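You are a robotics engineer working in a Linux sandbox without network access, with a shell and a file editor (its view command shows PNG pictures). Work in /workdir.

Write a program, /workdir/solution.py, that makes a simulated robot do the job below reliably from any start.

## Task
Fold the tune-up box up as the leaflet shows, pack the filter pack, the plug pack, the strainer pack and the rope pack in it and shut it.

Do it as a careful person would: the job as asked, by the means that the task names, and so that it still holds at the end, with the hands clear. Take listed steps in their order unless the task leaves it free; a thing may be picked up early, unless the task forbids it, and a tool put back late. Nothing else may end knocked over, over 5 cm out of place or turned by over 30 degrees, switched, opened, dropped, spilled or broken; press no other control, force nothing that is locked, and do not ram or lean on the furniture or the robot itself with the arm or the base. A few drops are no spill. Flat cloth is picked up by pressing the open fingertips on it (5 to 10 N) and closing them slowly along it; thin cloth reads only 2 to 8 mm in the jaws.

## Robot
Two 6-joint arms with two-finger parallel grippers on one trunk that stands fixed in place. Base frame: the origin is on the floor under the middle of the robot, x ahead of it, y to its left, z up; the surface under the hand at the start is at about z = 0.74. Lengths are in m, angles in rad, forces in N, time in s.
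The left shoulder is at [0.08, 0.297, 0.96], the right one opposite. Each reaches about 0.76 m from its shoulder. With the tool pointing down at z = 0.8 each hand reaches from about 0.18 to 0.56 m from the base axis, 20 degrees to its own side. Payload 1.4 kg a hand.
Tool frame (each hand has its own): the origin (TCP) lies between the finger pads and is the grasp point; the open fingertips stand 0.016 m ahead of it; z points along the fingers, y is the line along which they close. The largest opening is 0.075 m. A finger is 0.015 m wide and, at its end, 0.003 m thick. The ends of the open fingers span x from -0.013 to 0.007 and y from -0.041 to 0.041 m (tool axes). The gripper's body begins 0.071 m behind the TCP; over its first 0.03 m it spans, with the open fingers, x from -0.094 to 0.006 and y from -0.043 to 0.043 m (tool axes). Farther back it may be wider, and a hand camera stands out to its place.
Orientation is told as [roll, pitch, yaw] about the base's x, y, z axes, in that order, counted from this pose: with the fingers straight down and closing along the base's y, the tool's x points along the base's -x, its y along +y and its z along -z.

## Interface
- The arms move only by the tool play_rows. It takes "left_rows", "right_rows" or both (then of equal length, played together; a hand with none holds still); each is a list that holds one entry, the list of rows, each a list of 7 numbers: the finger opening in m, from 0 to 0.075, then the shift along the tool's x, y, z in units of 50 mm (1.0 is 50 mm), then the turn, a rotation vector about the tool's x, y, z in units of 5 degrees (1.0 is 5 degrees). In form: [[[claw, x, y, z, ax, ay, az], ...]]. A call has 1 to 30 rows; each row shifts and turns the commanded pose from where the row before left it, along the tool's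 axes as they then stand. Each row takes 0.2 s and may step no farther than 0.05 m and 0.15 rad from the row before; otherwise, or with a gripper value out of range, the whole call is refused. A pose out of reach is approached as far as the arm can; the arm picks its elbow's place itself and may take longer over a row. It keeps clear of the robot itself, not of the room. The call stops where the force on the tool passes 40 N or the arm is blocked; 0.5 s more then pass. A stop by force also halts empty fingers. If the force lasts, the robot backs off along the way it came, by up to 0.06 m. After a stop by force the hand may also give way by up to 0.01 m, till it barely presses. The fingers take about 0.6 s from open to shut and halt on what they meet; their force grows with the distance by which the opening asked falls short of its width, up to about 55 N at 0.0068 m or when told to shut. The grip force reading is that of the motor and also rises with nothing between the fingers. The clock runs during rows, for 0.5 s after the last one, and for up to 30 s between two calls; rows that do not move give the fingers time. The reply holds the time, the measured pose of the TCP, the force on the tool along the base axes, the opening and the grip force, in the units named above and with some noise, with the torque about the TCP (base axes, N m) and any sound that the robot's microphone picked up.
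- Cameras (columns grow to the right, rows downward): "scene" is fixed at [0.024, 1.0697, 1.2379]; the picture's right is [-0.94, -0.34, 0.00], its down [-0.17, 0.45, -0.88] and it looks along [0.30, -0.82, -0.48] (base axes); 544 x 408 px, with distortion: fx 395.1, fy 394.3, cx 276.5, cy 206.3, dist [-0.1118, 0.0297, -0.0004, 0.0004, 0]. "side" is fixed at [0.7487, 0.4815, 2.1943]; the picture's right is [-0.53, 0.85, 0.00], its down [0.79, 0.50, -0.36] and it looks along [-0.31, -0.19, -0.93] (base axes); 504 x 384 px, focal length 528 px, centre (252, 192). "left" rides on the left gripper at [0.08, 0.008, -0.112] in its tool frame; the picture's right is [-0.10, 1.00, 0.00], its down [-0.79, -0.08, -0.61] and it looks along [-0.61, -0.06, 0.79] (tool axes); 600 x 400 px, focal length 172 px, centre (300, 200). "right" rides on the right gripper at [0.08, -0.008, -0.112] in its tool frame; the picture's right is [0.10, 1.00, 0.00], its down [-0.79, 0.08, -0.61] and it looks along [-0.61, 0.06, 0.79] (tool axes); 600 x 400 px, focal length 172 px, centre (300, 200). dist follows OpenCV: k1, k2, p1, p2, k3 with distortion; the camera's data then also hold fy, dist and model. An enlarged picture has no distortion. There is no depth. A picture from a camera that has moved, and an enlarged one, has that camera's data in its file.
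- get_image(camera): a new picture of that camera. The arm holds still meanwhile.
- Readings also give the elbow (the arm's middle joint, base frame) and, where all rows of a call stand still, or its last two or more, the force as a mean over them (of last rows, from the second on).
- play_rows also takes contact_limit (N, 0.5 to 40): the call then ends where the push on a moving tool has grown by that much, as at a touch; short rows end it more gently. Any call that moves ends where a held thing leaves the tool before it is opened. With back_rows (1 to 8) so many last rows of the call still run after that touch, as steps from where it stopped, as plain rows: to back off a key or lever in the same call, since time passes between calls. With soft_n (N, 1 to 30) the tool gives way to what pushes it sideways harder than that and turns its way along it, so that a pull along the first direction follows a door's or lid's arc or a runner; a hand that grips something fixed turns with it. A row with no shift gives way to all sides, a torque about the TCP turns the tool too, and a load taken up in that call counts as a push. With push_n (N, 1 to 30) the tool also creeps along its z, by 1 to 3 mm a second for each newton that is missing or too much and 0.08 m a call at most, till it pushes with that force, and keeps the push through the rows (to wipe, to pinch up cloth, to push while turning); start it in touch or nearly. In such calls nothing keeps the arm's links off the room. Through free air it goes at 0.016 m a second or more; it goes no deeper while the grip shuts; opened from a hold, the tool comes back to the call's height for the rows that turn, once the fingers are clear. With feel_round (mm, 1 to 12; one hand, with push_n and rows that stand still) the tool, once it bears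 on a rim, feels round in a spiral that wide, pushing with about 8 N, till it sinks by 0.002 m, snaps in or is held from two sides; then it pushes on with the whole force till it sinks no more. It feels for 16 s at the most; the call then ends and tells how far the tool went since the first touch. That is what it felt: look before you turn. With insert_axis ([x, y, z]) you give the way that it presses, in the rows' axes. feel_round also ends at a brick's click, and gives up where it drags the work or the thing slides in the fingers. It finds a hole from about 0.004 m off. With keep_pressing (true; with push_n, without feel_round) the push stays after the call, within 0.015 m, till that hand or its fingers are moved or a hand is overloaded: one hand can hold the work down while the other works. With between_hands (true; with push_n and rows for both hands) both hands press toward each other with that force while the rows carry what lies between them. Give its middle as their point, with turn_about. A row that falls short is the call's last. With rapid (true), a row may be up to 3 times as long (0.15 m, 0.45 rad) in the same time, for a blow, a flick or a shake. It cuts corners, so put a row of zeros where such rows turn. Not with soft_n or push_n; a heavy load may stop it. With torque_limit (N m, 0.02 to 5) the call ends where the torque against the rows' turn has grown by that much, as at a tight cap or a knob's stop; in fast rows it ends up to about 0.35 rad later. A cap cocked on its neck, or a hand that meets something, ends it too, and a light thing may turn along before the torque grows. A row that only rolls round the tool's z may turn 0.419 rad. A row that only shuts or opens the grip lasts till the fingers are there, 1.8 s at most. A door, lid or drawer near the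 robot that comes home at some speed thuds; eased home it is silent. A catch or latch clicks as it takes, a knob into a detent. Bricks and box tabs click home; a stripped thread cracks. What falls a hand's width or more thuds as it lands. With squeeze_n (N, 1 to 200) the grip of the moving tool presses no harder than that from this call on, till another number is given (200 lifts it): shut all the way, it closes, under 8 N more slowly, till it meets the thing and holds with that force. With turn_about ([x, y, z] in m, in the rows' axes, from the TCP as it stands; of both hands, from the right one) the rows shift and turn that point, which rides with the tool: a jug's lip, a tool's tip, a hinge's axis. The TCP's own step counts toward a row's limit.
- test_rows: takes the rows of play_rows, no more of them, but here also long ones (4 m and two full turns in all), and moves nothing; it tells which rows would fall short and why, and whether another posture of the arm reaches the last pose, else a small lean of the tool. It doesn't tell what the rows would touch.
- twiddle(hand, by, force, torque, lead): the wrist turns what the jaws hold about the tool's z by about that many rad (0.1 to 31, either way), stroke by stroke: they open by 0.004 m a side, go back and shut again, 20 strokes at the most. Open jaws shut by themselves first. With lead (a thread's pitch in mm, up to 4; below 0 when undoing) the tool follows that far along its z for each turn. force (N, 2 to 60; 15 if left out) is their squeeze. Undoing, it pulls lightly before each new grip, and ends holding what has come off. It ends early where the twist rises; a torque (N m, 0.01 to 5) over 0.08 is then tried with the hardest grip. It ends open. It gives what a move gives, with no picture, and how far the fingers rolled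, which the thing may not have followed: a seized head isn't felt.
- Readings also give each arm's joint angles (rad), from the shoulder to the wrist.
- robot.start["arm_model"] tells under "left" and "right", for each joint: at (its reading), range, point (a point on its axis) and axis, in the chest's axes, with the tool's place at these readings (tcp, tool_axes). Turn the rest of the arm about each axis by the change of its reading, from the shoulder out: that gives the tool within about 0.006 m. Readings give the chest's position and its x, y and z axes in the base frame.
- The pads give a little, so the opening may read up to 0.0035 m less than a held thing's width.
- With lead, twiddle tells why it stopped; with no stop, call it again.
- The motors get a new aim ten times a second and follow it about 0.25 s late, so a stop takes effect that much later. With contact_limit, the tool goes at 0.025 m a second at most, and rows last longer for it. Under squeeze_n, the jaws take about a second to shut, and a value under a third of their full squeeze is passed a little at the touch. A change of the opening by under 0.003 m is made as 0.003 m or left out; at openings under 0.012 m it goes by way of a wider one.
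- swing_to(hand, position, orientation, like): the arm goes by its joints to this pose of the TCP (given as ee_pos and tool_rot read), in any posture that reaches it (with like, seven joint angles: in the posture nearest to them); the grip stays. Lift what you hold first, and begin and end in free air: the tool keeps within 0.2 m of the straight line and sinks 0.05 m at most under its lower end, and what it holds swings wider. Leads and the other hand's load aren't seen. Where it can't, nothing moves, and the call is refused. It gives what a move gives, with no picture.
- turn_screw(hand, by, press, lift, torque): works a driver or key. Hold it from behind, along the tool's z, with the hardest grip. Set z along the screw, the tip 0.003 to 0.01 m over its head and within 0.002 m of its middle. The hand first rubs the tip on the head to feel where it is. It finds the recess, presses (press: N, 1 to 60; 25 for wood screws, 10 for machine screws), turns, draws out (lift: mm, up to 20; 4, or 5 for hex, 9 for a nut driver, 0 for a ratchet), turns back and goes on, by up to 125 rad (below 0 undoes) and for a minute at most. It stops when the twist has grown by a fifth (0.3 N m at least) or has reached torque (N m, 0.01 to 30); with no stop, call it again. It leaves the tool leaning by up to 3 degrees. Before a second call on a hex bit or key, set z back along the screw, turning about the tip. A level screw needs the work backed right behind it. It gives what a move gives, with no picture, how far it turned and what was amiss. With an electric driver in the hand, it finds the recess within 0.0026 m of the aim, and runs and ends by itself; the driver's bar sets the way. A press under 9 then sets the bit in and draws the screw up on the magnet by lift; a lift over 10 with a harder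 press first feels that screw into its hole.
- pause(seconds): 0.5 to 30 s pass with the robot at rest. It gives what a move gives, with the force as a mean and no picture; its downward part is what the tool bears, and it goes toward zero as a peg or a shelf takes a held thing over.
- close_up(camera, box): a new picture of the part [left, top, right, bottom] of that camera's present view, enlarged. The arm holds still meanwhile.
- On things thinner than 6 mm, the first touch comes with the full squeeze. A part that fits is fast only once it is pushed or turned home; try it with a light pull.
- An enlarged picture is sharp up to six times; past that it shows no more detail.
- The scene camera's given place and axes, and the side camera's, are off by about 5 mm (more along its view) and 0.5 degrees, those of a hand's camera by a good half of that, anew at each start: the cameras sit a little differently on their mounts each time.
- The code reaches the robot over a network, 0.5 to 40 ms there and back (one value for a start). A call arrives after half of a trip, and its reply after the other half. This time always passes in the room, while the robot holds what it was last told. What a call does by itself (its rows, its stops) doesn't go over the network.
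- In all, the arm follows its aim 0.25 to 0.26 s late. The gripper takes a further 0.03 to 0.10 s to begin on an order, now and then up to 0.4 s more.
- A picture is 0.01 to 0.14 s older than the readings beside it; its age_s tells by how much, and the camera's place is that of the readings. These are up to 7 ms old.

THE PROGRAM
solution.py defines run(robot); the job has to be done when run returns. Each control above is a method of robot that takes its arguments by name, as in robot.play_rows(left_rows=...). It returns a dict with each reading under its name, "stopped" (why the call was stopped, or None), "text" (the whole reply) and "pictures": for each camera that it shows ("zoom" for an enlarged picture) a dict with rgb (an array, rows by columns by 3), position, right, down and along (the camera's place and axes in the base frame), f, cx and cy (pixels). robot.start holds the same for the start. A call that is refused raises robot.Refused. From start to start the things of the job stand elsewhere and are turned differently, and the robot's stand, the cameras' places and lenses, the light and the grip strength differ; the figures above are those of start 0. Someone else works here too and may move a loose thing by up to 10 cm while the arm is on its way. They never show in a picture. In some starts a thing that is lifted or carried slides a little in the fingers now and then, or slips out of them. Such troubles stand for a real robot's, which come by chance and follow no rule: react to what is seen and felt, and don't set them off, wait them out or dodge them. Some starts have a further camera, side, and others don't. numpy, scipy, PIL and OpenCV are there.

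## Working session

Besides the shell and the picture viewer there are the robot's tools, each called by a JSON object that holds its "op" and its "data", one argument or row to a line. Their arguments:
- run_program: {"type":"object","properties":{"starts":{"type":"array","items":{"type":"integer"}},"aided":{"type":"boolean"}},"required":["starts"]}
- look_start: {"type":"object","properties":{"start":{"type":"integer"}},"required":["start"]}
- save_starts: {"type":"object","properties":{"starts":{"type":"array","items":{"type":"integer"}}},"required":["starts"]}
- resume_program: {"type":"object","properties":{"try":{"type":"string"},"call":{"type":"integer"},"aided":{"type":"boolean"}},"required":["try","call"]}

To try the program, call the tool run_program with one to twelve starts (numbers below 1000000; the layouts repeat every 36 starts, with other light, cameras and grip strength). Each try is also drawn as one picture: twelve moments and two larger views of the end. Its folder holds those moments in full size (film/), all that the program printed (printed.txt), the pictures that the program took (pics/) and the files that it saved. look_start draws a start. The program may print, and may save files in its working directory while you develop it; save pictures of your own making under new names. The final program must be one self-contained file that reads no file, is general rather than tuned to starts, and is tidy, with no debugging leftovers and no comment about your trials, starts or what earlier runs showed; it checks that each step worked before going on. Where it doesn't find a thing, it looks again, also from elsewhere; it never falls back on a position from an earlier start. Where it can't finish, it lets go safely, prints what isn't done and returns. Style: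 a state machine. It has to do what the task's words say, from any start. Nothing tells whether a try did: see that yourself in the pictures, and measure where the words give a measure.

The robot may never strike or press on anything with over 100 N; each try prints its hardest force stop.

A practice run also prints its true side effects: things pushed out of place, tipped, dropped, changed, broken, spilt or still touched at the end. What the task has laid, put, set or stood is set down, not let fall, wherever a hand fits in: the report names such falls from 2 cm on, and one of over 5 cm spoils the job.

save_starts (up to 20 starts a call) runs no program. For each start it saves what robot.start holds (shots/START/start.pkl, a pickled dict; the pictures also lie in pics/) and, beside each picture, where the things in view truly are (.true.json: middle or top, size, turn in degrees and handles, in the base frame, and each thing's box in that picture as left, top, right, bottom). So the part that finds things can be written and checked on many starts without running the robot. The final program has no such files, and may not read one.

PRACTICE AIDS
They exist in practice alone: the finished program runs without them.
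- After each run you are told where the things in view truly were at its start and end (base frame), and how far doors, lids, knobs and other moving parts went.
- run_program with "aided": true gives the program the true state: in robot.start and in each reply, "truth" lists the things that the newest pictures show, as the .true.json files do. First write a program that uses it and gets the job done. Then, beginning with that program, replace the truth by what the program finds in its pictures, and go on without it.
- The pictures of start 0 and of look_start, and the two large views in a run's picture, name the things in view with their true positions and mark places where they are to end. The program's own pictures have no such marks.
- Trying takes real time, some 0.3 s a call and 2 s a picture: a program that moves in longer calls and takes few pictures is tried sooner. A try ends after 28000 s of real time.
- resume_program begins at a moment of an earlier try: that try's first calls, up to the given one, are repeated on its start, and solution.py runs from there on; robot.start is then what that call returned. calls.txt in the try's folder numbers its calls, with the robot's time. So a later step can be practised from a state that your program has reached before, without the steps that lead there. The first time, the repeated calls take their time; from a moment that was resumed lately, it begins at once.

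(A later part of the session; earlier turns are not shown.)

```bash
cd /workdir; ls; wc -l src/*.py solution.py; cat src/j_job.py
```

```text
dev
pics
runs
shots
solution.py
src
start0
view
   112 src/a_geom.py
   237 src/b_arm.py
    90 src/c_box.py
   430 src/d_see.py
   121 src/e_rig.py
   194 src/f_plan.py
   277 src/f_zeyes.py
   619 src/g_fold.py
   140 src/h_shut.py
   200 src/i_pack.py
   254 src/j_job.py
  2629 solution.py
  5303 total
from i_pack import *


# ---------------------------------------------------------------- the job

WORKPLACE = [(400, 50, 0)]
EARS = ("near back ear", "far back ear", "near front ear", "far front ear")
LID_FOLDS = (("far wing", 82, WORKPLACE), ("flap", 44, WORKPLACE), ("near wing", 82, [(360, 0, 0), (460, -25, 20)]))
ROCKING_PLACE = (380, 10, 0)
PACKING_PLACE = (390, -25, 0)
MOST_TROUBLES = 25


class Job(Packer):
    """The state machine. Each state checks its own result, does one thing toward it, and names the next state."""

    def __init__(self, robot):
        super().__init__(robot)
        self.state = "survey"
        self.tries = {}
        self.learnt = set()

    def attempt(self, what, most):
        self.tries[what] = self.tries.get(what, 0) + 1
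        if self.tries[what] > most:
            raise GiveUp(f"can't {what}")

    def angle(self, crease):
        angles = self.estimate.angles()
        return angles[crease] + angles["inner"] * (crease == "ridge")

    def fold(self, crease, liked, hands=HANDS):
        self.attempt("fold the " + crease, 18)
        straddle = self.settle(lambda: self.plan_straddle(crease, hands), liked)
        self.bend(straddle)
        if self.angle(crease) < straddle.angle + 2:
            raise Trouble(f"the {crease} did not bend")

    def learn_hands(self):
        for hand in HANDS:
            if hand not in self.learnt and self.learn_fingertips(hand):
                self.learnt.add(hand)

    def find_lost_packs(self):
        """Looks at the loose packs again, and searches for those whose places aren't known."""
        self.spot_packs("scene", [name for name in PACK_SIZES if name in self.things])
        lost = [name for name in PACK_SIZES if self.pose_of(name) is None and not (self.held and self.held[1] == name)]
        for name in lost:
            self.attempt(f"find the {name} pack", 5)
        self.find_packs(lost)

    def survey(self):
        self.attempt("find the things", 3)
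        self.find_box()
        self.find_leaflet()
        self.spot_packs("scene", PACK_SIZES, 30.0)
        for hand in HANDS:
            self.learn_arm(hand)
        self.learn_hands()
        self.find_table_edges()
        self.find_lost_packs()
        return "make_room"

    def make_room(self):
        """Moves the packs out of the way of the folding."""
        names = [name for name in PACK_SIZES if name in self.things and self.is_in_the_way(name, self.pose_of(name))]
        names.sort(key=lambda name: self.pose_of(name)[1, 3])
        if self.held:
            self.set_down(self.parking_places)
        elif not self.take_any(names, self.parking_places) and not self.fetch_any(names, 4):
            return "raise_sides"
        return "make_room"

    def take_any(self, names, goals_for):
        for name in names:
            with contextlib.suppress(NoRoom):
                way = self.plan_taking(name, goals_for(name))
                self.attempt(f"carry the {name} pack", 10)
                self.take(name, *way)
                return True
        return False

    def fetch_any(self, names, most):
        for name in names:
            with contextlib.suppress(NoRoom):
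                if self.tries.get(f"fetch the {name} pack", 0) < most:
                    way = self.plan_fetching(name)
                    self.attempt(f"fetch the {name} pack", most)
                    self.fetch(name, *way)
                    return True
        return False

    def raise_sides(self):
        """The side that has come farthest for its tries goes first. If neither will, the flat blank is drawn nearer."""
        flat = [side for side in SIDES[::-1] if self.angle(side) < 76]
        if not flat:
            self.learn_hands()
            return "turn_ears"
        if any(self.angle(side) > 60 for side in SIDES):
            self.fold(flat[0], WORKPLACE if flat[0] == "far side" else [(400, 50, 20), (400, 50, -20)])
            return "raise_sides"
        flat.sort(key=lambda side: 6 * self.tries.get("fold the " + side, 0) - self.angle(side))
        for side in flat if self.caution < 8 else ():
            with contextlib.suppress(NoRoom):
                self.fold(side, WORKPLACE)
                return "raise_sides"
        self.attempt("draw the blank nearer", 8)
        self.pull_in()
        return "raise_sides"

    def turn_ears(self):
        self.firm = {ear for ear in EARS if self.angle(ear) >= 68}
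        self.assume({ear: min(self.angle(ear), 86) for ear in self.firm}, 1.0)
        ear = next((ear for ear in EARS if ear not in self.firm), None)
        if ear is None:
            return "roll_front_wall"
        self.attempt(f"turn the {ear} in", 4)
        if "back" in ear:
            self.turn_back_ear(ear, *self.settle(lambda: self.plan_back_ear(ear), WORKPLACE))
        else:
            self.turn_front_ear(ear, *self.settle(lambda: self.plan_front_ear(ear), WORKPLACE))
        return "turn_ears"

    def roll_front_wall(self):
        """The inner wall is first creased a little, so that a fingertip gets under it."""
        if "front" in self.firm:
            return "raise_back_wall"
        if self.angle("ridge") < 14 and self.angle("front") < FLAT:
            self.fold("ridge", WORKPLACE, ("left",))
        else:
            hold = self.settle(self.plan_front, [ROCKING_PLACE])
            self.attempt("lock the front wall", 5)
            self.roll_front(hold)
        return "roll_front_wall"

    def raise_back_wall(self):
        """The tray is tipped up over the back crease, and rests there propped on the lid."""
        if self.tilt() > 20:
            return "fold_lid_edges"
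        try:
            way = self.settle(lambda: self.plan_rock((93, 38), (22, 27)), [ROCKING_PLACE])
        except NoRoom:
            way = self.settle(lambda: self.plan_rock((88, 36), (27, 33)), [ROCKING_PLACE])
        self.attempt("raise the back wall", 6)
        self.rock(*way)
        return "raise_back_wall"

    def fold_lid_edges(self):
        """With the tray tipped up, the lid lies on the table, where its wings and flap can be folded."""
        for crease, least, liked in LID_FOLDS:
            if self.angle(crease) < least:
                if self.estimate.lying_on != "back":
                    return "raise_back_wall"
                self.fold(crease, liked)
                return "fold_lid_edges"
        return "set_tray_down"

    def set_tray_down(self):
        if self.estimate.lying_on == "floor":
            self.settle(self.plan_packing, [PACKING_PLACE])
            return "pack"
        way = self.settle(lambda: self.plan_rock((0,), (27, 35)), [ROCKING_PLACE])
        self.attempt("set the tray down", 4)
        self.rock(*way)
        return "set_tray_down"

    def pack(self):
        """A pack that can't go to its seat in one grasp is first put, or slid, to a handier place."""
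        names = [name for name in PACK_SIZES if not self.is_seated(name)]
        if not names:
            return "shut_lid"
        if self.held:
            self.set_down(self.seats, self.handy_places)
            return "pack"
        for name in names:
            if self.take_any([name], self.seats):
                return "pack"
            if not self.is_handy(name) and (self.take_any([name], self.handy_places) or self.fetch_any([name], 10)):
                return "pack"
        if all(self.is_seated(name, -5) for name in names):
            return "shut_lid"
        self.attempt("move the box for packing", 2)
        self.settle(lambda: self.plan_taking(names[0], self.seats(names[0])), [PACKING_PLACE])
        return "pack"

    def shut_lid(self):
        ways = self.settle(self.plan_shutting, [PACKING_PLACE])
        self.attempt("shut the lid", 4)
        self.shut(*ways)
        return "check_lid"

    def check_lid(self):
        for hand in HANDS[::-1]:
            self.park(hand)
        self.hands.pause(15)
        self.disturbed("back", "lid")
        self.refind_box([self.overview(130), *map(self.view, HANDS)])
        return "done" if self.angle("back") > 80 and self.angle("back") + self.angle("lid") > 175 else "shut_lid"

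    def let_go(self):
        """Frees the hands, except from a pack that is still held, and takes them up and away."""
        if not self.holds_pack():
            self.held = None
        for hand in sorted(HANDS, key=lambda hand: hand == self.holder):
            if self.where(hand)[2, 3] < TABLE_Z + 130:
                with contextlib.suppress(Trouble):
                    self.lift_off(hand, 70, gap=None if self.carries(hand) else min(OPEN, self.hands.gap(hand) + 22))
        for hand in HANDS:
            if not self.carries(hand):
                self.park(hand)

    def recover(self):
        """Lets go, and finds the box and the packs anew. Creases that were moved stay in doubt until the next close look."""
        with contextlib.suppress(Trouble):
            self.let_go()
        if self.state != "survey":
            moved = set(self.unsure)
            self.disturbed()
            self.refind_box([self.overview(130), *map(self.view, HANDS)])
            self.disturbed(*moved, drift=1.0)
            self.find_lost_packs()

    def give_up(self, reason):
        with contextlib.suppress(Trouble):
            self.let_go()
            if self.held:
                self.set_down()
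                self.let_go()
        print(f"Not done: stopped at '{self.state.replace('_', ' ')}' ({reason}).")

    def run(self):
        troubled = False
        while self.state != "done":
            try:
                if troubled:
                    self.attempt("get over the troubles", MOST_TROUBLES)
                    self.recover()
                    troubled = False
                self.state = self.step()
                self.caution = 0.0
            except Trouble as trouble:
                print(f"{self.state}: {trouble}")
                troubled, self.caution = True, (self.caution + 4) % 12
            except GiveUp as reason:
                self.give_up(reason)
                return
        print("The box is folded, packed and shut.")

    def step(self):
        return getattr(self, self.state)()


def run(robot):
    Job(robot).run()
```

```bash
cd /workdir; cat src/g_fold.py
```

```text
from f_zeyes import *


# ---------------------------------------------------------------- folding

TIP_POINT = np.array([1.0, 0.0, TIP])
TIP_CORNERS = cuboid((-6, 6), (-3, 3), (0,))
EVERYTHING = ("table", *PANELS)
FLAT = 6.0
STEEP = 39.0
HOVER = 6.0
EAR_PEAK = 148.0
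FORK_ANGLE = 85.0
ARMS_APART = 20.0
BACK_AT_REST = 39.0
LOCKED = {"front": 90, "ridge": 80, "inner": 99, "near side": 90, "far side": 90, "near front ear": 90, "far front ear": 90}
SIDES = ("near side", "far side")
PULLING_SPOTS = ((0, 166, 70, 0), (8, 161, 70, 0), (10, 166, -40, 0), (14, 157, 70, 0), (18, 157, -70, 0))    # cost, place
STATIONS = list(itertools.product(range(320, 521, 20), range(-50, 151, 25), range(-30, 31, 10)))

# The inner fingertip's way round the front crease: its place and its push (inward, upward), the hand's outward
# lean and its opening. It spirals inward, so that the front wall stays short of upright and doesn't crush the ears.
FRONT_SWEEP = ((-124, 4, 0, 0, 35, 0), (-107, 3, 2, 0, 35, 0), (-100, 18, 2, 0, 35, 0), (-88, 38, 2, 0, 35, 0),
               (-72, 59, 2, 0, 35, 10), (-43, 82, 2, 0, 35, 30), (-10, 94, 2, -1, 35, 48), (20, 93, 1.5, -2, 35, 56),
               (37, 80, 0.5, -4, 30, 60), (42, 64, 0, -6, 22, 60), (39, 52, -1, -7, 15, 54), (35, 42, -2, -7, 9, 48),
               (30, 33, -3, -6, 4, 42), (23, 25, -3, -4, 0, 34), (13, 19, -2, -2, 0, 21))
PALM_EDGE = np.array([-94.0, 0.0, -71.0])


def outward_of(crease):
    """The way from a crease to its panel's free edge, in the flat blank."""
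    return np.cross(Z, PANELS[crease][2])


def width_of(crease):
    _, point, _, outline = PANELS[crease]
    return 58.3 if crease == "ridge" else ((outline - point[:2]) @ outward_of(crease)[:2]).max()


def spot_on(crease, along, out):
    """A point of the flat blank's underside, so far along a crease and out from it."""
    _, point, axis, _ = PANELS[crease]
    return (point + along * np.abs(axis) + out * outward_of(crease)) * (1, 1, 0)


class Straddle:
    """Open fingers astride a crease: the inner one stands on the flat card, the outer one beyond the free edge."""

    def __init__(self, estimate, hand, crease, along, side, pitch):
        self.estimate, self.hand, self.crease = estimate, hand, crease
        self.along, self.side, self.pitch = along, side, pitch
        self.place()

    def place(self):
        """Lays out the inner fingertip's spot: by the crease for a low panel, else as far from it as may be."""
        parent, _, axis, _ = PANELS[self.crease]
        F = self.estimate.frames()[parent]
        angles = self.estimate.angles()
        self.angle = angles[self.crease] + angles["inner"] * (self.crease == "ridge")
        self.width = width_of(self.crease)
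        span = self.width * cosd(0.88 * self.angle) + 5.5
        self.inset = 7.0 if self.angle < FLAT else 4.0 if self.angle < STEEP else min(0.85 * self.width, OPEN - span)
        self.gap = span + self.inset if self.angle < STEEP else OPEN
        self.point = apply(F, spot_on(self.crease, self.along, -self.inset) + CARD * Z)
        self.axis, self.out = F[:3, :3] @ axis, F[:3, :3] @ outward_of(self.crease)
        self.upright = aim(-Z, self.side * self.axis) @ rot(Y, self.pitch)
        self.outer_point = self.point + self.gap * self.out

    def inner_tip(self, gap):
        x = np.interp(self.pitch, (-5, 5), (-5, 7))
        return np.array([x, -np.sign(self.upright[:, 1] @ self.out) * gap / 2, TIP])

    def pose(self, roll, gap=None, height=0.0):
        return tip_pose(rot(self.axis, roll) @ self.upright, self.point + height * Z, self.inner_tip(gap or self.gap))

    def stand_at(self, T, gap):
        """Takes over the spot where the inner fingertip really stands."""
        self.point = apply(T, self.inner_tip(gap))

    def stuck_gap(self, roll, first_roll=0.0):
        """The opening at a roll, while the free edge keeps the place on the outer pad that it had at first."""
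        across = self.width * sind(self.angle - first_roll) + self.inset * (sind(roll) - sind(first_roll)) - CARD
        return self.inset * cosd(roll) + math.sqrt(max(self.width ** 2 - across ** 2, 0))


class Folder(Eyes):
    """Folds the blank."""

    holder = None                       # the hand that last held the blank down
    caution = 0.0                       # what a plan has to have to spare; more after a trouble

    # -- choosing postures

    def low_panels(self):
        """The table and the panels that lie on it."""
        return ["table"] + [name for name, slab in zip(PANELS, panel_slabs(self.estimate.frames()))
                            if slab[:, 2].max() < TABLE_Z + 14]

    def floor_holds(self, hand, spots, blocks):
        """Ways to hold the floor down with closed fingers, each as (ease, cost, pose)."""
        box, low, holds = self.estimate.box(), self.low_panels(), []
        for (cost, spot), (tilt, R) in itertools.product(spots, leanings((0, 15, 28))):
            if R[1, 2] * side_of(hand) < 0.01 and self.inland(apply(box, (*spot, 0))) > 15:
                T = tip_pose(R, apply(box, (*spot, CARD)), TIP_POINT)
                holds.append((self.ease(hand, [T], 0, low, blocks), cost + 0.12 * tilt, T))
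        return holds

    def plan_together(self, hand, jobs, holds, what):
        """Picks a hold for the other hand and, for each job, one of its ways (ease, cost, balls, details)."""
        jobs = [[way for way in ways if way[0] >= 0] for ways in jobs]
        rated = []
        for ease, cost, T in sorted((hold for hold in holds if hold[0] >= 0 and all(jobs)), key=lambda hold: hold[1] - hold[0]):
            if rated and max(score for score, _ in rated) > ease - cost - 2:
                break
            holder = coarse_balls(other(hand), T, 0)
            picks = []
            for ways in jobs:
                rooms = [min(ease, way[0], ball_gap(way[2], holder) - 12) for way in ways]
                picks.append(max(((room - way[1] if room >= 0 else -99.0, way[3]) for room, way in zip(rooms, ways)),
                                 key=lambda pick: pick[0], default=(-99.0, None)))
            rated.append((min(score for score, _ in picks) - cost, (T, [details for _, details in picks])))
        return self.best(rated, what)

    def way_through(self, hand, poses, gaps, touched, blocks, cost, details):
        ease = self.ease(hand, poses, max(gaps), touched, blocks)
        balls = np.vstack([coarse_balls(hand, T, gap) for T, gap in zip(poses, gaps)]) if ease >= 0 else None
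        return ease, cost, balls, details

    # -- holding the blank down

    def press(self, hand, R, point, force, **options):
        """Turns the tool about the point where it touches, and presses down there."""
        T = tip_pose(R, apply(self.where(hand), point), point)
        return self.go(hand, self.pushing(hand, T, -force * Z, point), **{"speed": 60.0, "settle": 1, **options})

    def bear_down(self, hand, T, force, point=TIP_POINT, within=1.5):
        """Sets a point of the fingers down at a pose, feels the touch and presses."""
        self.home_in(hand, shift(0, 0, HOVER + 4) @ T, within=within)
        free = np.clip(self.hands.force(hand)[2], 0, 4)
        for depth in (-3, 0, 3, 6, 9):
            self.go(hand, shift(0, 0, -depth) @ T, speed=25, settle=1)
            if self.hands.force(hand)[2] > 4.5 + free:
                break
        else:
            raise Trouble("the fingers found nothing to press on")
        self.note(f"#touched {depth}", hand)
        self.press(hand, T[:3, :3], point, force + 0.3 * (force - self.hands.force(hand)[2]))
        self.note("#pressed", hand)

    def hold_down(self, hand, T):
        self.bear_down(hand, self.hover_over(hand, T, 60, 0), 17, within=4)
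        self.holder = hand
        self.note("#hold", hand)

    def lift_off(self, hand, height=60.0, gap=None):
        """Stops pressing, opens if asked to, and rises from where the hand really is."""
        T = shift(0, 0, 3) @ self.where(hand)
        self.go(hand, T, speed=120, settle=1)
        if gap is not None:
            self.hands.set_grip(hand, gap, squeeze_n=200)
        self.rise(hand, height)

    # -- folding a panel up with one hand

    def plan_straddle(self, crease, hands=HANDS):
        """A steeply pitched hand loses an edge more easily; after a trouble it is the last resort, and the choice varies."""
        blocks, rated = self.blocks(), []
        pitches = (-10, 0, 10) if self.caution and self.fussiness else (-20, -10, 0, 10, 20)
        middle, span = (237, 25) if "wing" in crease else (0, 20 if crease == "ridge" else 50)
        for hand, side, pitch, along in itertools.product(hands, (-1, 1), pitches, (-span, 0, span)):
            p = Straddle(self.estimate, hand, crease, middle + along, side, pitch)
            footing = min(self.inland(p.point) - 12, abs(self.inland(p.outer_point)) - 10 if p.angle < FLAT else 99)
            if footing > self.fussiness:
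                poses = [p.pose(0, OPEN, 70), p.pose(-3, height=35), p.pose(-3, height=-8), p.pose(43, 62), p.pose(37, 13)]
                detour = apart(self.where(hand), p.pose(0))[1]
                rated.append((self.ease(hand, poses, OPEN, EVERYTHING, blocks, 20) - 0.25 * abs(pitch) - 0.02 * abs(along)
                              - 0.03 * detour + self.random.uniform(0, self.caution), p))
        return self.best(rated, "fold the " + crease)

    def roll_through(self, p, stages, force, grip=None, **options):
        """Takes the hand through (roll, opening) stages while its inner fingertip keeps pressing."""
        p.stand_at(self.where(p.hand), self.hands.gap(p.hand))
        aims = [self.pushing(p.hand, p.pose(roll, gap), -force * Z, p.inner_tip(gap)) for roll, gap in stages]
        self.go(p.hand, *aims, grip=grip or [gap for _, gap in stages], **{"speed": 45.0, "turn": 20.0, **options})
        self.note(f"#roll {stages[-1][0]}", p.hand)

    def level(self, p):
        """Rolls a hand that stands on its outer fingertip until the inner one bears most of the load."""
        aimed, middle = self.aimed(p.hand), apply(self.where(p.hand), p.inner_tip(0))
        for roll in np.arange(0.4, 6, 0.4):
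            if np.dot(self.hands.reply[p.hand + "_wrist_torque"], p.axis) < 0:
                return
            self.go(p.hand, turn_about(middle, p.axis, roll) @ aimed, settle=1)
            self.note(f"#level {roll:.1f} lever {1000 * np.dot(self.hands.reply[p.hand + '_wrist_torque'], p.axis) / self.hands.force(p.hand)[2]:.0f}")

    def prise(self, p):
        """Stands the outer finger on the table, squeezes the edge of a flat panel and rolls it up."""
        self.bear_down(p.hand, p.pose(-4.5), 22, p.inner_tip(-p.gap))
        self.level(p)
        missing = np.clip(22 - self.hands.force(p.hand)[2], 0, 9)
        self.go(p.hand, self.pushing(p.hand, self.aimed(p.hand), -missing * Z, p.inner_tip(0)), settle=1)
        self.go(p.hand, grip=p.width - 3, settle=3, squeeze_n=13)
        self.note("#shut", p.hand)
        if self.hands.gap(p.hand) > p.width - 1.5:
            self.roll_up(p, 0.0)

    def lever(self, p):
        """Takes a panel by its edge, which stands clear of the table or juts out over it."""
        roll = 0.0 if p.angle >= FLAT else -9.0
        self.bear_down(p.hand, p.pose(roll), 20, p.inner_tip(p.gap))
        self.roll_through(p, [(roll, p.stuck_gap(roll, roll))], 20, grip=0.55 * p.width, settle=3, squeeze_n=10)
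        self.roll_up(p, roll)

    def roll_up(self, p, first_roll):
        """Rolls a panel up by its edge, which sticks to the outer finger, while the inner one is wedged in the crease.

        The wrist sinks from a roll of about ten degrees on, and the joints' friction then eats part of the push."""
        p.stand_at(self.where(p.hand), self.hands.gap(p.hand))
        extra = 0.0
        for roll in (roll for roll in (-3, 5, 10, 15, 20, 26, 33, 40) if roll > first_roll):
            force, gap = np.interp(roll, (5, 12), (22, 27)), min(self.hands.gap(p.hand), p.stuck_gap(roll, first_roll))
            push = -(force + extra) * Z - 3 * p.out
            self.go(p.hand, self.pushing(p.hand, p.pose(roll, gap), push, p.inner_tip(gap)), grip=0.55 * p.width,
                    squeeze_n=15, speed=45, turn=14)
            extra = np.clip(extra + np.clip(0.7 * (force - self.hands.force(p.hand)[2]), -5, 4), -6, 9)
            self.note(f"#roll {roll}", p.hand)
        self.hands.pause(5)
        self.roll_through(p, [(39, self.hands.gap(p.hand) + 8)], 0, grip=self.hands.gap(p.hand) + 8, settle=1)
        self.roll_through(p, [(39, min(OPEN, p.width + p.inset + 6))], 0, squeeze_n=200)
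        self.go(p.hand, self.where(p.hand) @ shift(0, 0, -25), speed=100)

    def clamp(self, p, fully):
        """Bends a raised panel over with the outer finger: to a right angle, or as far as it goes."""
        roll = 35.0 if fully else 16.0
        self.bear_down(p.hand, p.pose(0), 16, p.inner_tip(OPEN))
        parallel = p.inset * cosd(roll) + 5
        self.roll_through(p, [(0, 66), (9, 54), (min(roll, 18), 0.5 * (54 + parallel))], 16, squeeze_n=14)
        if fully:
            self.roll_through(p, [(roll, parallel)], 15)
            self.roll_through(p, [(roll, 13)], 15)
        self.hands.pause(10)
        self.note("held", p.hand)
        self.roll_through(p, [(roll, 48), (12, 68)], 8, squeeze_n=200)

    def bend(self, p):
        """One go at bending a panel farther over."""
        self.park(other(p.hand))
        self.travel(p.hand, p.pose(0, height=65), grip=p.gap)
        self.look(p.hand)
        p.place()
        self.hands.set_grip(p.hand, p.gap, squeeze_n=200)
        self.disturbed(p.crease)
        if p.angle >= STEEP:
            self.clamp(p, fully=p.crease != "flap")
        elif p.angle >= FLAT or self.inland(p.outer_point) < 0:
            self.lever(p)
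        else:
            self.prise(p)
        self.go(p.hand, shift(0, 0, 25) @ self.where(p.hand), p.pose(0, OPEN, 70), grip=OPEN, speed=100, settle=1,
                squeeze_n=200)
        self.rebase(p.hand)
        self.look(p.hand)

    # -- moving the blank

    def take_wall(self, hand, grasp, gap, squeeze):
        """Grips a wall by its faces, at a pose given relative to the floor."""
        self.travel(hand, self.estimate.frames()["floor"] @ grasp @ shift(0, 0, -45), grip=gap)
        self.look(hand)
        self.home_in(hand, self.estimate.frames()["floor"] @ grasp, within=2)
        self.hands.set_grip(hand, 0, squeeze_n=squeeze)
        self.note("#gripped", hand)
        if not 1.2 < self.hands.gap(hand) < 14:
            raise Trouble("the fingers missed the wall")

    def leeway(self, place):
        """How much room the blank, as it is folded now, would have at a place; below zero it doesn't fit."""
        move, frames = place @ inv(self.estimate.box()), self.estimate.frames()
        shapes = [frames, self.estimate.frames(changes={"back": 0})] if self.tilt() else [frames]
        edges = apply(move, np.vstack([edge_points(shape) for shape in shapes]))
< truncated lines 281-344 >
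...g.norm(np.subtract(place, p) / (20, 45, 10)) for p in liked))
        places = [place for place in (planar(*p, TABLE_Z) for p in places) if self.leeway(place) > 0]
        for fussiness, most in ((self.caution + 6, 30), (2, 200), (0, 200)):
            place = next((place for place in places[:most] if self.plan_at(place, plan, fussiness)), None)
            if place is not None:
                self.drag(place)
                break
        return plan()

    def stroke(self, hand, T, way, force):
        """Sets the closed fingertips down at a pose and draws them along, pressing lightly."""
        self.home_in(hand, shift(0, 0, HOVER) @ T, within=2)
        aims = [self.pushing(hand, shift(s * way) @ T, -force * Z, TIP_POINT) for s in np.linspace(0, 1, 5)]
        self.go(hand, aims[0], speed=25, settle=1)
        self.note("pressed", hand)
        self.go(hand, *aims[1:], speed=50, settle=1)
        self.note("pulled", hand)
        self.lift_off(hand)

    def pull_in(self):
        """Stands the fingertips on the table behind the flat blank and draws it nearer by its edge."""
        box, blocks, rated = self.estimate.box(), self.blocks(), []
        length = min(max(box[0, 3] - 425, 40), self.inland(box[:3, 3]) - 125)
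        way = -(length + 12) * box[:3, 0]
        if length < 15 or self.leeway(shift(way) @ box) < min(0, self.leeway(box)):
            raise NoRoom("no room to draw the blank nearer")
        for (cost, *spot), tilt, camera in itertools.product(PULLING_SPOTS, range(0, 61, 6), (0, -25, 25, -55, 55)):
            inward = heading(arm_base("left") - apply(box, spot))
            T = tip_pose(leaning(tilt, inward, inward + camera), apply(box, spot), (7, 0, TIP))
            ease = self.ease("left", [shift(0, 0, 50) @ T, T, shift(way) @ T], 0, EVERYTHING, blocks, 6)
            rated.append((ease - cost - 0.1 * tilt - 0.02 * abs(camera), inv(box) @ T))
        T = self.best(rated, "reach behind the blank")
        self.park("right")
        self.travel("left", shift(0, 0, 50) @ box @ T, grip=0)
        self.look("left")
        self.stroke("left", self.estimate.box() @ T, way, 5)
        self.estimate.move_box(shift(way * length / (length + 12)) @ self.estimate.box())
        self.disturbed(drift=15)
        self.look("left")

    # -- turning the ears in

    def touching(self, R, angles, panel, spot):
        """The pose in which the closed fingers touch a panel's outer face at a spot, or else its free edge."""
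        F = self.estimate.frames(changes=angles)[panel]
        normal = -F[:3, 2]
        T = tip_pose(R, apply(F, spot) - normal * (TIP_CORNERS @ R.T @ normal).min(), TIP_POINT)
        away = normal if normal[2] > 0.5 else unit(normal * (1, 1, 0))
        slab = Blocks({panel: panel_block(panel, F)})
        balls = finger_balls(T, 0)
        step = 0.0
        while (depth := -slab.gaps(balls + np.r_[step * away, 0])[0]) > 0.5:
            step += depth
        return shift(step * away) @ T

    def ear_pose(self, ear, R, angle):
        side = PANELS[ear][0]
        spot = spot_on(ear, np.sign(PANELS[side][1][0]) * 120, 45)
        return self.touching(R, {ear: angle, side: FORK_ANGLE}, ear, spot)

    def fork_poses(self, side, end):
        """Poses in which the fingers stand on the floor at one end of a side wall, with the wall between them."""
        _, point, axis, _ = PANELS[side]
        for along, camera, pitch in itertools.product((36, 48, 60), (-1, 1), (-32, -22, -12, 0, 12, 22, 32)):
            R = rot(axis, FORK_ANGLE - 90) @ aim(-Z, camera * Y) @ rot(Y, pitch)
            tip = (np.interp(pitch, (-5, 5), (-5, 7)), 0, TIP)
            yield 0.1 * abs(pitch), self.estimate.box() @ tip_pose(R, (point[0], end * along, CARD), tip)

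    def ear_ways(self, hand, ear):
        """Tool orientations to push an ear with."""
        side, angles, ways = PANELS[ear][0], (-20, 0, 35, 70, 110, EAR_PEAK), []
        blocks = [self.blocks({ear: max(a, 0), side: FORK_ANGLE}) for a in angles]
        touched = [ear, *self.low_panels()]
        for tilt, R in leanings((0, 14, 26)):
            if posture(hand, self.ear_pose(ear, R, 90))[1] > 5:
                poses = [self.ear_pose(ear, R, a) for a in angles]
                ways.append(self.way_through(hand, poses, [0] * len(poses), touched, blocks, 0.1 * tilt, R))
        return ways

    def hover_over(self, hand, T, height, grip):
        """Goes above a pose on the box and looks; returns the pose, corrected by what was seen."""
        on_box = inv(self.estimate.box()) @ T
        self.travel(hand, shift(0, 0, height) @ T, grip=grip)
        self.look(hand)
        return self.estimate.box() @ on_box

    def fork(self, hand, T):
        """Keeps a side wall upright between the fingers and presses the blank down."""
        T = self.hover_over(hand, T, 72, 36)
        self.go(hand, shift(0, 0, 20) @ T, shift(0, 0, HOVER) @ T, grip=[36, 24], speed=70)
        self.hands.set_grip(hand, 5)
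        self.bear_down(hand, T, 17, within=4)
        self.holder = hand
        self.note("#fork", hand)

    def push_ear(self, hand, ear, R):
        self.hover_over(hand, self.ear_pose(ear, R, self.estimate.angles()[ear] - 22), 50, 0)
        self.disturbed(ear, PANELS[ear][0])
        poses = [self.ear_pose(ear, R, a) for a in np.linspace(self.estimate.angles()[ear] - 22, EAR_PEAK, 9)]
        self.go(hand, *poses, speed=70, settle=1)
        self.note("peak", hand)
        self.hands.pause(8)
        back = [self.ear_pose(ear, R, a) for a in np.linspace(EAR_PEAK, 60, 4)[1:]]
        self.go(hand, *back, shift(0, 0, 50) @ back[-1], speed=100)

    def plan_back_ear(self, ear):
        side, touched = PANELS[ear][0], [PANELS[ear][0], *self.low_panels()]
        blocks = self.blocks({ear: EAR_PEAK, side: FORK_ANGLE})
        holds = [(self.ease("right", [T, shift(0, 0, 50) @ T], 30, touched, blocks), cost, T)
                 for cost, T in self.fork_poses(side, -1) if self.inland(apply(T, TIP_POINT)) > 4]
        ways = self.ear_ways("left", ear) if any(hold[0] >= 0 for hold in holds) else []
        return self.plan_together("left", [ways], holds, "turn the " + ear + " in")

    def turn_back_ear(self, ear, hold, turns):
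        """The right hand keeps the side wall from tipping in, which would jam the ear on the card below."""
        self.park("left")
        self.fork("right", hold)
        self.push_ear("left", ear, turns[0])
        self.lift_off("right", 70, gap=30)
        self.look("left")

    def plan_front_ear(self, ear):
        spots = [(0.04 * abs(u) + 0.04 * (60 - v), (u, v)) for u in (-35, 0, 35) for v in (20, 50)]
        ways = self.ear_ways("right", ear)
        holds = self.floor_holds("left", spots, self.blocks({ear: 140})) if any(way[0] >= 0 for way in ways) else []
        return self.plan_together("right", [ways], holds, "turn the " + ear + " in")

    def turn_front_ear(self, ear, hold, turns):
        """The back ears now prop the side walls, so the left hand only holds the floor."""
        self.park("right")
        self.hold_down("left", hold)
        self.push_ear("right", ear, turns[0])
        self.lift_off("left", 70)
        self.look("right")

    # -- rolling the front wall over

    def front_path(self):
        """Stages (pose, opening, push) in which the inner fingertip raises the front wall and wraps the inner wall
        round the ears, while the outer finger comes to back the front wall."""
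        box = self.estimate.box()
        return [(box @ tip_pose(rot(X, lean) @ aim(-Z, -X), (-40, w - 86.6, z), (1, gap / 2, TIP)), gap, box[:3, 1:3] @ push)
                for w, z, *push, lean, gap in FRONT_SWEEP]

    def palm_on_ridge(self):
        """The pose in which the fingers enclose the front wall and the palm's edge rests on it."""
        return self.estimate.box() @ tip_pose(rot(Y, 24) @ aim(-Z, -X), (68, -83.3, 57), PALM_EDGE)

    def plan_front(self):
        touched = ["front", "ridge", "inner", "near front ear", "far front ear", *self.low_panels()]
        blocks = self.blocks({"front": 90, "ridge": 90, "inner": 90})
        poses, gaps, _ = zip(*self.front_path())
        ease, cost, balls, _ = self.way_through("right", poses, gaps, touched, blocks, 0.0, None)
        if ease >= 0:
            ease = min(ease, self.joint_room("right", shift(0, 10, -10) @ self.palm_on_ridge()) - 14 - self.fussiness)
            balls = np.vstack([balls, coarse_balls("right", self.palm_on_ridge(), 13)]) + (0, 0, 0, 10)
        spots = [(0.1 * abs(u + 35), (u, v)) for u in (-35, -10) for v in (35, 55)]
        return self.plan_together("right", [[(ease, cost, balls, None)]], self.floor_holds("left", spots, blocks),
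                                  "roll the front wall over")[0]

    def sweep(self, path):
        """Follows the stages, makes up for the wrist giving way inward, and holds back where the load grows high."""
        hand, inward, aside, lowest = "right", self.estimate.box()[:3, 1], 0.0, -np.inf
        for T, gap, push in path:
            tip = (1, gap / 2, TIP)
            aimed = shift(aside * inward) @ self.pushing(hand, T, push, tip)
            aimed[2, 3] = max(aimed[2, 3], lowest)
            self.go(hand, aimed, grip=gap, settle=1, speed=50, turn=20, squeeze_n=20)
            self.note(f"sweep {aside:.0f} {ints(apply(inv(self.estimate.box()) @ self.where(hand), tip) + (0, 86.6, 0))}", hand)
            aside = np.clip(aside + 0.6 * (apply(T, tip) - apply(self.where(hand), tip)) @ inward, -10, 0)
            lowest = aimed[2, 3] - (30 - self.hands.force(hand)[2]) / 1.5

    def lock_front(self):
        """Presses the ridge down with the palm and works the inner wall to and fro until its tabs click in."""
        hand = "right"
        self.hands.set_grip(hand, 0, squeeze_n=25)
        self.note("shut", hand)
        self.hands.set_grip(hand, 13, squeeze_n=200)
        T, inward = self.palm_on_ridge(), self.estimate.box()[:3, 1]
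        T = shift(inward * ((apply(self.where(hand), TIP_POINT) - apply(T, TIP_POINT)) @ inward)) @ T
        self.go(hand, shift(0, 0, 8) @ T, speed=40, turn=15, settle=1)
        for depth in (0, 4, 8, 12):
            self.go(hand, shift(0, 0, -depth) @ T, speed=25, settle=1)
            self.note(f"down {depth}", hand)
            if self.hands.heard_click or self.hands.force(hand)[2] > 14:
                break
        force = 24.0
        for _ in range(8):
            for act in (lambda: self.press(hand, T[:3, :3], PALM_EDGE, force),
                        lambda: self.hands.set_grip(hand, 0, squeeze_n=30),
                        lambda: self.press(hand, T[:3, :3], PALM_EDGE, force + 3, grip=13, squeeze_n=200)):
                if self.hands.heard_click:
                    return
                act()
                self.note("work", hand)
            force = min(force + 3, 34)

    def roll_front(self, hold):
        """The wall counts as locked if the tabs clicked in and it is then seen to stay upright."""
        self.park("right")
        self.hold_down("left", hold)
        self.travel("right", shift(0, 0, 50) @ self.front_path()[0][0], grip=0)
        self.look("right")
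        path = self.front_path()
        self.disturbed("front", "ridge")
        self.hands.heard_click = False
        self.home_in("right", path[0][0], within=2)
        with contextlib.suppress(Trouble):
            self.sweep(path[1:])
            self.lock_front()
        if self.hands.heard_click:
            self.assume(LOCKED, 1.0)
            self.unsure = {"front"}
        self.go("right", shift(0, 0, 10) @ self.where("right"), grip=16, speed=60, squeeze_n=200)
        self.go("right", shift(0, 0, 10) @ self.front_path()[-1][0], speed=60, turn=20)
        self.lift_off("right", 60, gap=30 if self.hands.heard_click else 16)
        self.lift_off("left", 70)
        self.look("left")
        if self.hands.heard_click and self.estimate.angles()["front"] > 80:
            self.assume(LOCKED, 0.5)
            self.firm |= set(LOCKED)

    # -- folding the back wall up, with the lid on the table

    def tilt(self):
        return self.estimate.angles()["back"] if self.estimate.lying_on == "back" else 0.0

    def tipped(self, tilt):
        return {"lying on": "back", "back": tilt}

    def plan_rock(self, tilts, heights):
        """Picks a grasp on a side wall, with the fingertips at one of the heights, that can follow the tilts."""
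        stages, rated = (self.tilt(), *tilts), []
        floors = [self.estimate.frames(changes=self.tipped(tilt))["floor"] for tilt in stages]
        blocks = [self.blocks(self.tipped(tilt)) for tilt in (stages[0], *stages, stages[-1])]
        for u, v, z, side, pitch in itertools.product((-96.5, 96.5), (-25, 0, 25), heights, (-1, 1), range(0, 41, 4)):
            grasp = tip_pose(aim(-Z, side * Y) @ rot(Y, side * pitch), (u, v, z), TIP_POINT)
            poses = [F @ grasp for F in floors]
            poses = [poses[0] @ shift(0, 0, -45), *poses, poses[-1] @ shift(0, 0, -45)]
            rated.append((self.ease("left", poses, 20, SIDES, blocks, 4) - 0.4 * z, (grasp, tilts)))
        return self.best(rated, "tip the tray")

    def rock(self, grasp, tilts):
        """Takes the tray by a side wall and tips it about the back crease.

        At low tilts the crease is kept just off the table, since pressing it down would twist the wall in the fingers.
        It is set down before the fingers open, since the least drop would rock the tray back."""
        hand = "left"
        self.park(other(hand))
        self.take_wall(hand, grasp, 30, 200)
        grasp = inv(self.estimate.frames()["floor"]) @ self.where(hand)
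        pivot = apply(inv(grasp), PANELS["back"][1])
        self.disturbed(drift=8)
        for a, b in zip((self.tilt(), *tilts), tilts):
            floors = [shift(0, 0, np.interp(t, (0, 6, 40, 70), (2, 8, 8, 0)))
                      @ self.estimate.frames(changes=self.tipped(t))["floor"]
                      for t in np.linspace(a, b, 2 + int(abs(b - a) / 6))]
            self.go(hand, *[self.pushing(hand, F @ grasp, -2 * Z, pivot) for F in floors], speed=60, turn=18, settle=2)
            self.note(f"tilt {b}", hand)
            if self.hands.gap(hand) < 1:
                self.disturbed("back")
                raise Trouble("the wall slipped out of the fingers")
            if b > a:
                self.estimate.lying_on = "back"
                self.assume({"back": BACK_AT_REST}, 6.0)
                self.hands.pause(10)
        self.go(hand, self.estimate.frames(changes=self.tipped(tilts[-1]))["floor"] @ grasp, speed=15, settle=2)
        self.note("set", hand)
        self.go(hand, self.where(hand), grip=30, settle=2, squeeze_n=200)
        self.note("opened", hand)
        self.go(hand, self.where(hand) @ shift(0, 0, -45), speed=100)
        self.rebase(hand)
        if tilts[-1] <= 0:
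            self.estimate.lying_on = "floor"
            self.assume({"back": BACK_AT_REST - 4})
        self.look(hand)
```

```bash
cd /workdir; cat src/h_shut.py
```

```text
from g_fold import *


# ---------------------------------------------------------------- shutting the lid

RIDGE_TOP = (-83.5, 56.0)
LID_HALF_SHUT = 50.0
LID_TAKEN = 62.0
TUCK = ((63, 85), (64, 102), (66, 113), (72, 113), (77, 110))       # lid and flap while the flap goes in
SHUT = {"back": 89, "lid": 92, "flap": 88, "near wing": 90, "far wing": 90, "near back ear": 90, "far back ear": 90}
FRONT_WALL = ["front", "ridge", "inner", "near front ear", "far front ear"]


class Closer(Folder):
    def lid_pose(self, way, lid, back=90.0):
        """Closed fingers on the lid: the farther it is shut, the nearer to its hinge."""
        R, u = way
        spot = spot_on("lid", u, np.interp(lid, (15, LID_HALF_SHUT), (135, 45)))
        return self.touching(R, {"back": back, "lid": lid}, "lid", spot)

    def back_pose(self, way, back=90.0):
        R, u = way
        return self.touching(R, {"back": back}, "back", spot_on("back", u, 36))

    def corner_pose(self, way, lid, flap):
        """The pose and opening with one fingertip on the lid and the other on its flap."""
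        side, pitch = way
        frames = self.estimate.frames(changes={"back": 90, "lid": lid, "flap": flap})
        tips = [apply(frames[panel], spot_on("flap", 0, out)) for panel, out in (("lid", -24), ("flap", 28))]
        along = frames["floor"][:3, 0]
        R = aim(np.cross(tips[0] - tips[1], along), side * along) @ rot(Y, pitch)
        return tip_pose(R, np.mean(tips, 0), TIP_POINT), np.linalg.norm(tips[0] - tips[1])

    def ridge_pose(self, way, inward=0.0):
        R = self.corner_pose(way, 90, 50)[0][:3, :3]
        return tip_pose(R, apply(self.estimate.box(), (0, *RIDGE_TOP) + inward * Y), TIP_POINT)

    def plan_shutting(self):
        """How the left hand pushes lid and back wall, and how the right one holds the front wall and the flap."""
        angles, yaw = self.estimate.angles(), heading(self.estimate.box()[:, 0])
        stages = [(angles["lid"], angles["back"]), (angles["lid"], 90), (30, 90), (LID_HALF_SHUT, 90)]
        blocks = [self.blocks({"lid": lid, "back": back}) for lid, back in stages]
        pushes, tucks = [], []
        for u, tilt, aside, camera in itertools.product((-30, 0), (30, 40), (-30, 0, 30), range(0, 360, 30)):
            way = leaning(tilt, yaw + 90 + aside, camera), u
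            if posture("left", self.back_pose(way))[1] > 5:
                poses = [self.lid_pose(way, *stage) for stage in stages] + [self.back_pose(way)]
                ease = self.ease("left", poses, 0, ["back", "lid", "flap"], blocks + blocks[-1:])
                pushes.append((ease, 0.05 * abs(u) + 0.03 * abs(aside), coarse_balls("left", poses[-2], 0), way))
        stages = ((LID_TAKEN, 55), TUCK[2], TUCK[-1], (91, -15))
        blocks = [self.blocks({"back": 90, "lid": lid, "flap": max(flap, 90 * (lid > 90))}) for lid, flap in stages]
        for way in itertools.product((-1, 1), (-20, -10, 0, 10, 20)):
            poses = [self.corner_pose(way, *stage)[0] for stage in stages] + [self.ridge_pose(way)]
            ease = self.ease("right", poses, 40, ["flap", "lid", *FRONT_WALL], blocks + blocks[-1:])
            if min(self.joint_room("right", T) for T in self.way_to_corner(way)[0]) > 8:
                tucks.append((ease, 0.15 * abs(way[1]), coarse_balls("right", poses[0], 55), way))
        rooms = [(min(a[0], b[0], ball_gap(a[2], b[2]) - ARMS_APART), a, b) for a in pushes for b in tucks]
        return self.best([(room - a[1] - b[1], (a[3], b[3])) for room, a, b in rooms if room >= 0], "shut the lid")

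    def hold_ridge(self, tuck):
        """Presses on the narrow top of the front wall, and feels for it to either side if the fingertips slide past."""
        self.travel("right", shift(0, 0, 35) @ self.ridge_pose(tuck), grip=0)
        for inward in (0, -5, 5, -10):
            self.look("right")
            with contextlib.suppress(Trouble):
                return self.bear_down("right", self.ridge_pose(tuck, inward), 10)
            self.rise("right", 45)
            self.disturbed()
        raise Trouble("the fingers missed the front wall")

    def lower_lid(self, push, tuck):
        """The right hand holds the front wall while the left one raises the back wall and brings the wings in."""
        self.park("left")
        self.hold_ridge(tuck)
        self.note("holding", "right")
        angles = self.estimate.angles()
        self.travel("left", self.lid_pose(push, angles["lid"], angles["back"] - 9) @ shift(0, 0, -30), grip=0)
        self.look("left")
        angles = self.estimate.angles()
        first = min(angles["lid"], LID_HALF_SHUT)
        self.disturbed("back", "lid", "flap")
        self.go("left", *[self.lid_pose(push, angles["lid"], back) for back in np.linspace(angles["back"] - 9, 90, 7)],
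                *[self.lid_pose(push, lid) for lid in np.linspace(first, LID_HALF_SHUT, 8)], speed=70, settle=1)
        self.note("swept", "left")
        self.assume({"back": 90, "lid": LID_HALF_SHUT})

    def way_to_corner(self, tuck):
        """The right hand's poses from the front wall up round the flap, then along with the lid's corner; its opening."""
        T, gap = self.corner_pose(tuck, LID_TAKEN, np.clip(self.estimate.angles()["flap"] - 10, 50, 80))
        corners = [apply(self.estimate.frames(changes={"back": 90, "lid": lid})["lid"], PANELS["flap"][1])
                   for lid in np.linspace(LID_HALF_SHUT - 14, LID_TAKEN, 5)]
        arc = [shift(corner - corners[-1]) @ T for corner in corners]
        aside = shift(-60 * self.estimate.box()[:3, 1]) @ self.ridge_pose(tuck)
        return [shift(0, 0, 20) @ aside, shift(0, 0, 100) @ aside, shift(0, 0, 15) @ arc[0]], arc, gap

    def take_corner(self, push, tuck):
        """The right hand takes the lid over at its flap, and the left one moves behind the back wall."""
        rise, arc, gap = self.way_to_corner(tuck)
        self.go("right", shift(0, 0, 12) @ self.where("right"), *rise, grip=[0, 0, gap, gap], speed=90, squeeze_n=200)
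        self.rebase("right")
        self.go("right", *arc, speed=50, settle=1)
        self.note("taken", "left", "right")
        away = shift(0, 0, -22)
        self.go("left", self.where("left") @ away, self.back_pose(push, 70) @ away @ away, self.back_pose(push, 70),
                self.back_pose(push), speed=60, settle=1)
        self.note("backed", "left", "right")

    def tuck_flap(self, push, tuck):
        """Both hands make up for what the soft joints give way to the flap's spring."""
        extra = {hand: np.zeros(3) for hand in HANDS}
        for lid, flap in TUCK:
            T, gap = self.corner_pose(tuck, lid, flap)
            goals = {"left": self.back_pose(push), "right": T}
            for _ in range(3):
                self.move({h: [shift(extra[h]) @ goals[h]] for h in HANDS}, grips={"right": gap}, speed=30, turn=20, settle=1)
                short = {h: apply(goals[h], TIP_POINT) - apply(self.where(h), TIP_POINT) for h in HANDS}
                self.note(f"tuck {lid} {flap} x={extra['left'][1]:.0f},{extra['right'][1]:.0f},{extra['right'][2]:.0f}", "left", "right")
                if max(map(np.linalg.norm, short.values())) < 2.0:
                    break
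                extra = {h: np.clip(extra[h] + 0.9 * short[h], -20, 20) for h in HANDS}

    def press_home(self, push, tuck):
        """The flap is let go while the lid is kept down, so that its edge stays behind the front wall."""
        for lid, flap in ((80, 80), (82, 50), (84, 20), (88, 0), (92, -15)):
            T, gap = self.corner_pose(tuck, lid, flap)
            self.move({"left": [self.back_pose(push)], "right": [T]}, grips={"right": gap}, speed=30, turn=20, settle=1)
            self.note(f"press {lid}", "left", "right")
            if self.hands.force("right")[2] > 20:
                raise Trouble("the flap has landed on something")
        self.hands.pause(5)
        self.note("home", "right")
        self.lift_off("right")
        self.go("left", self.back_pose(push, 70), self.back_pose(push, 70) @ shift(0, 0, -60), speed=80)

    def shut(self, push, tuck):
        self.lower_lid(push, tuck)
        self.take_corner(push, tuck)
        self.tuck_flap(push, tuck)
        self.press_home(push, tuck)
        self.assume(SHUT)
```

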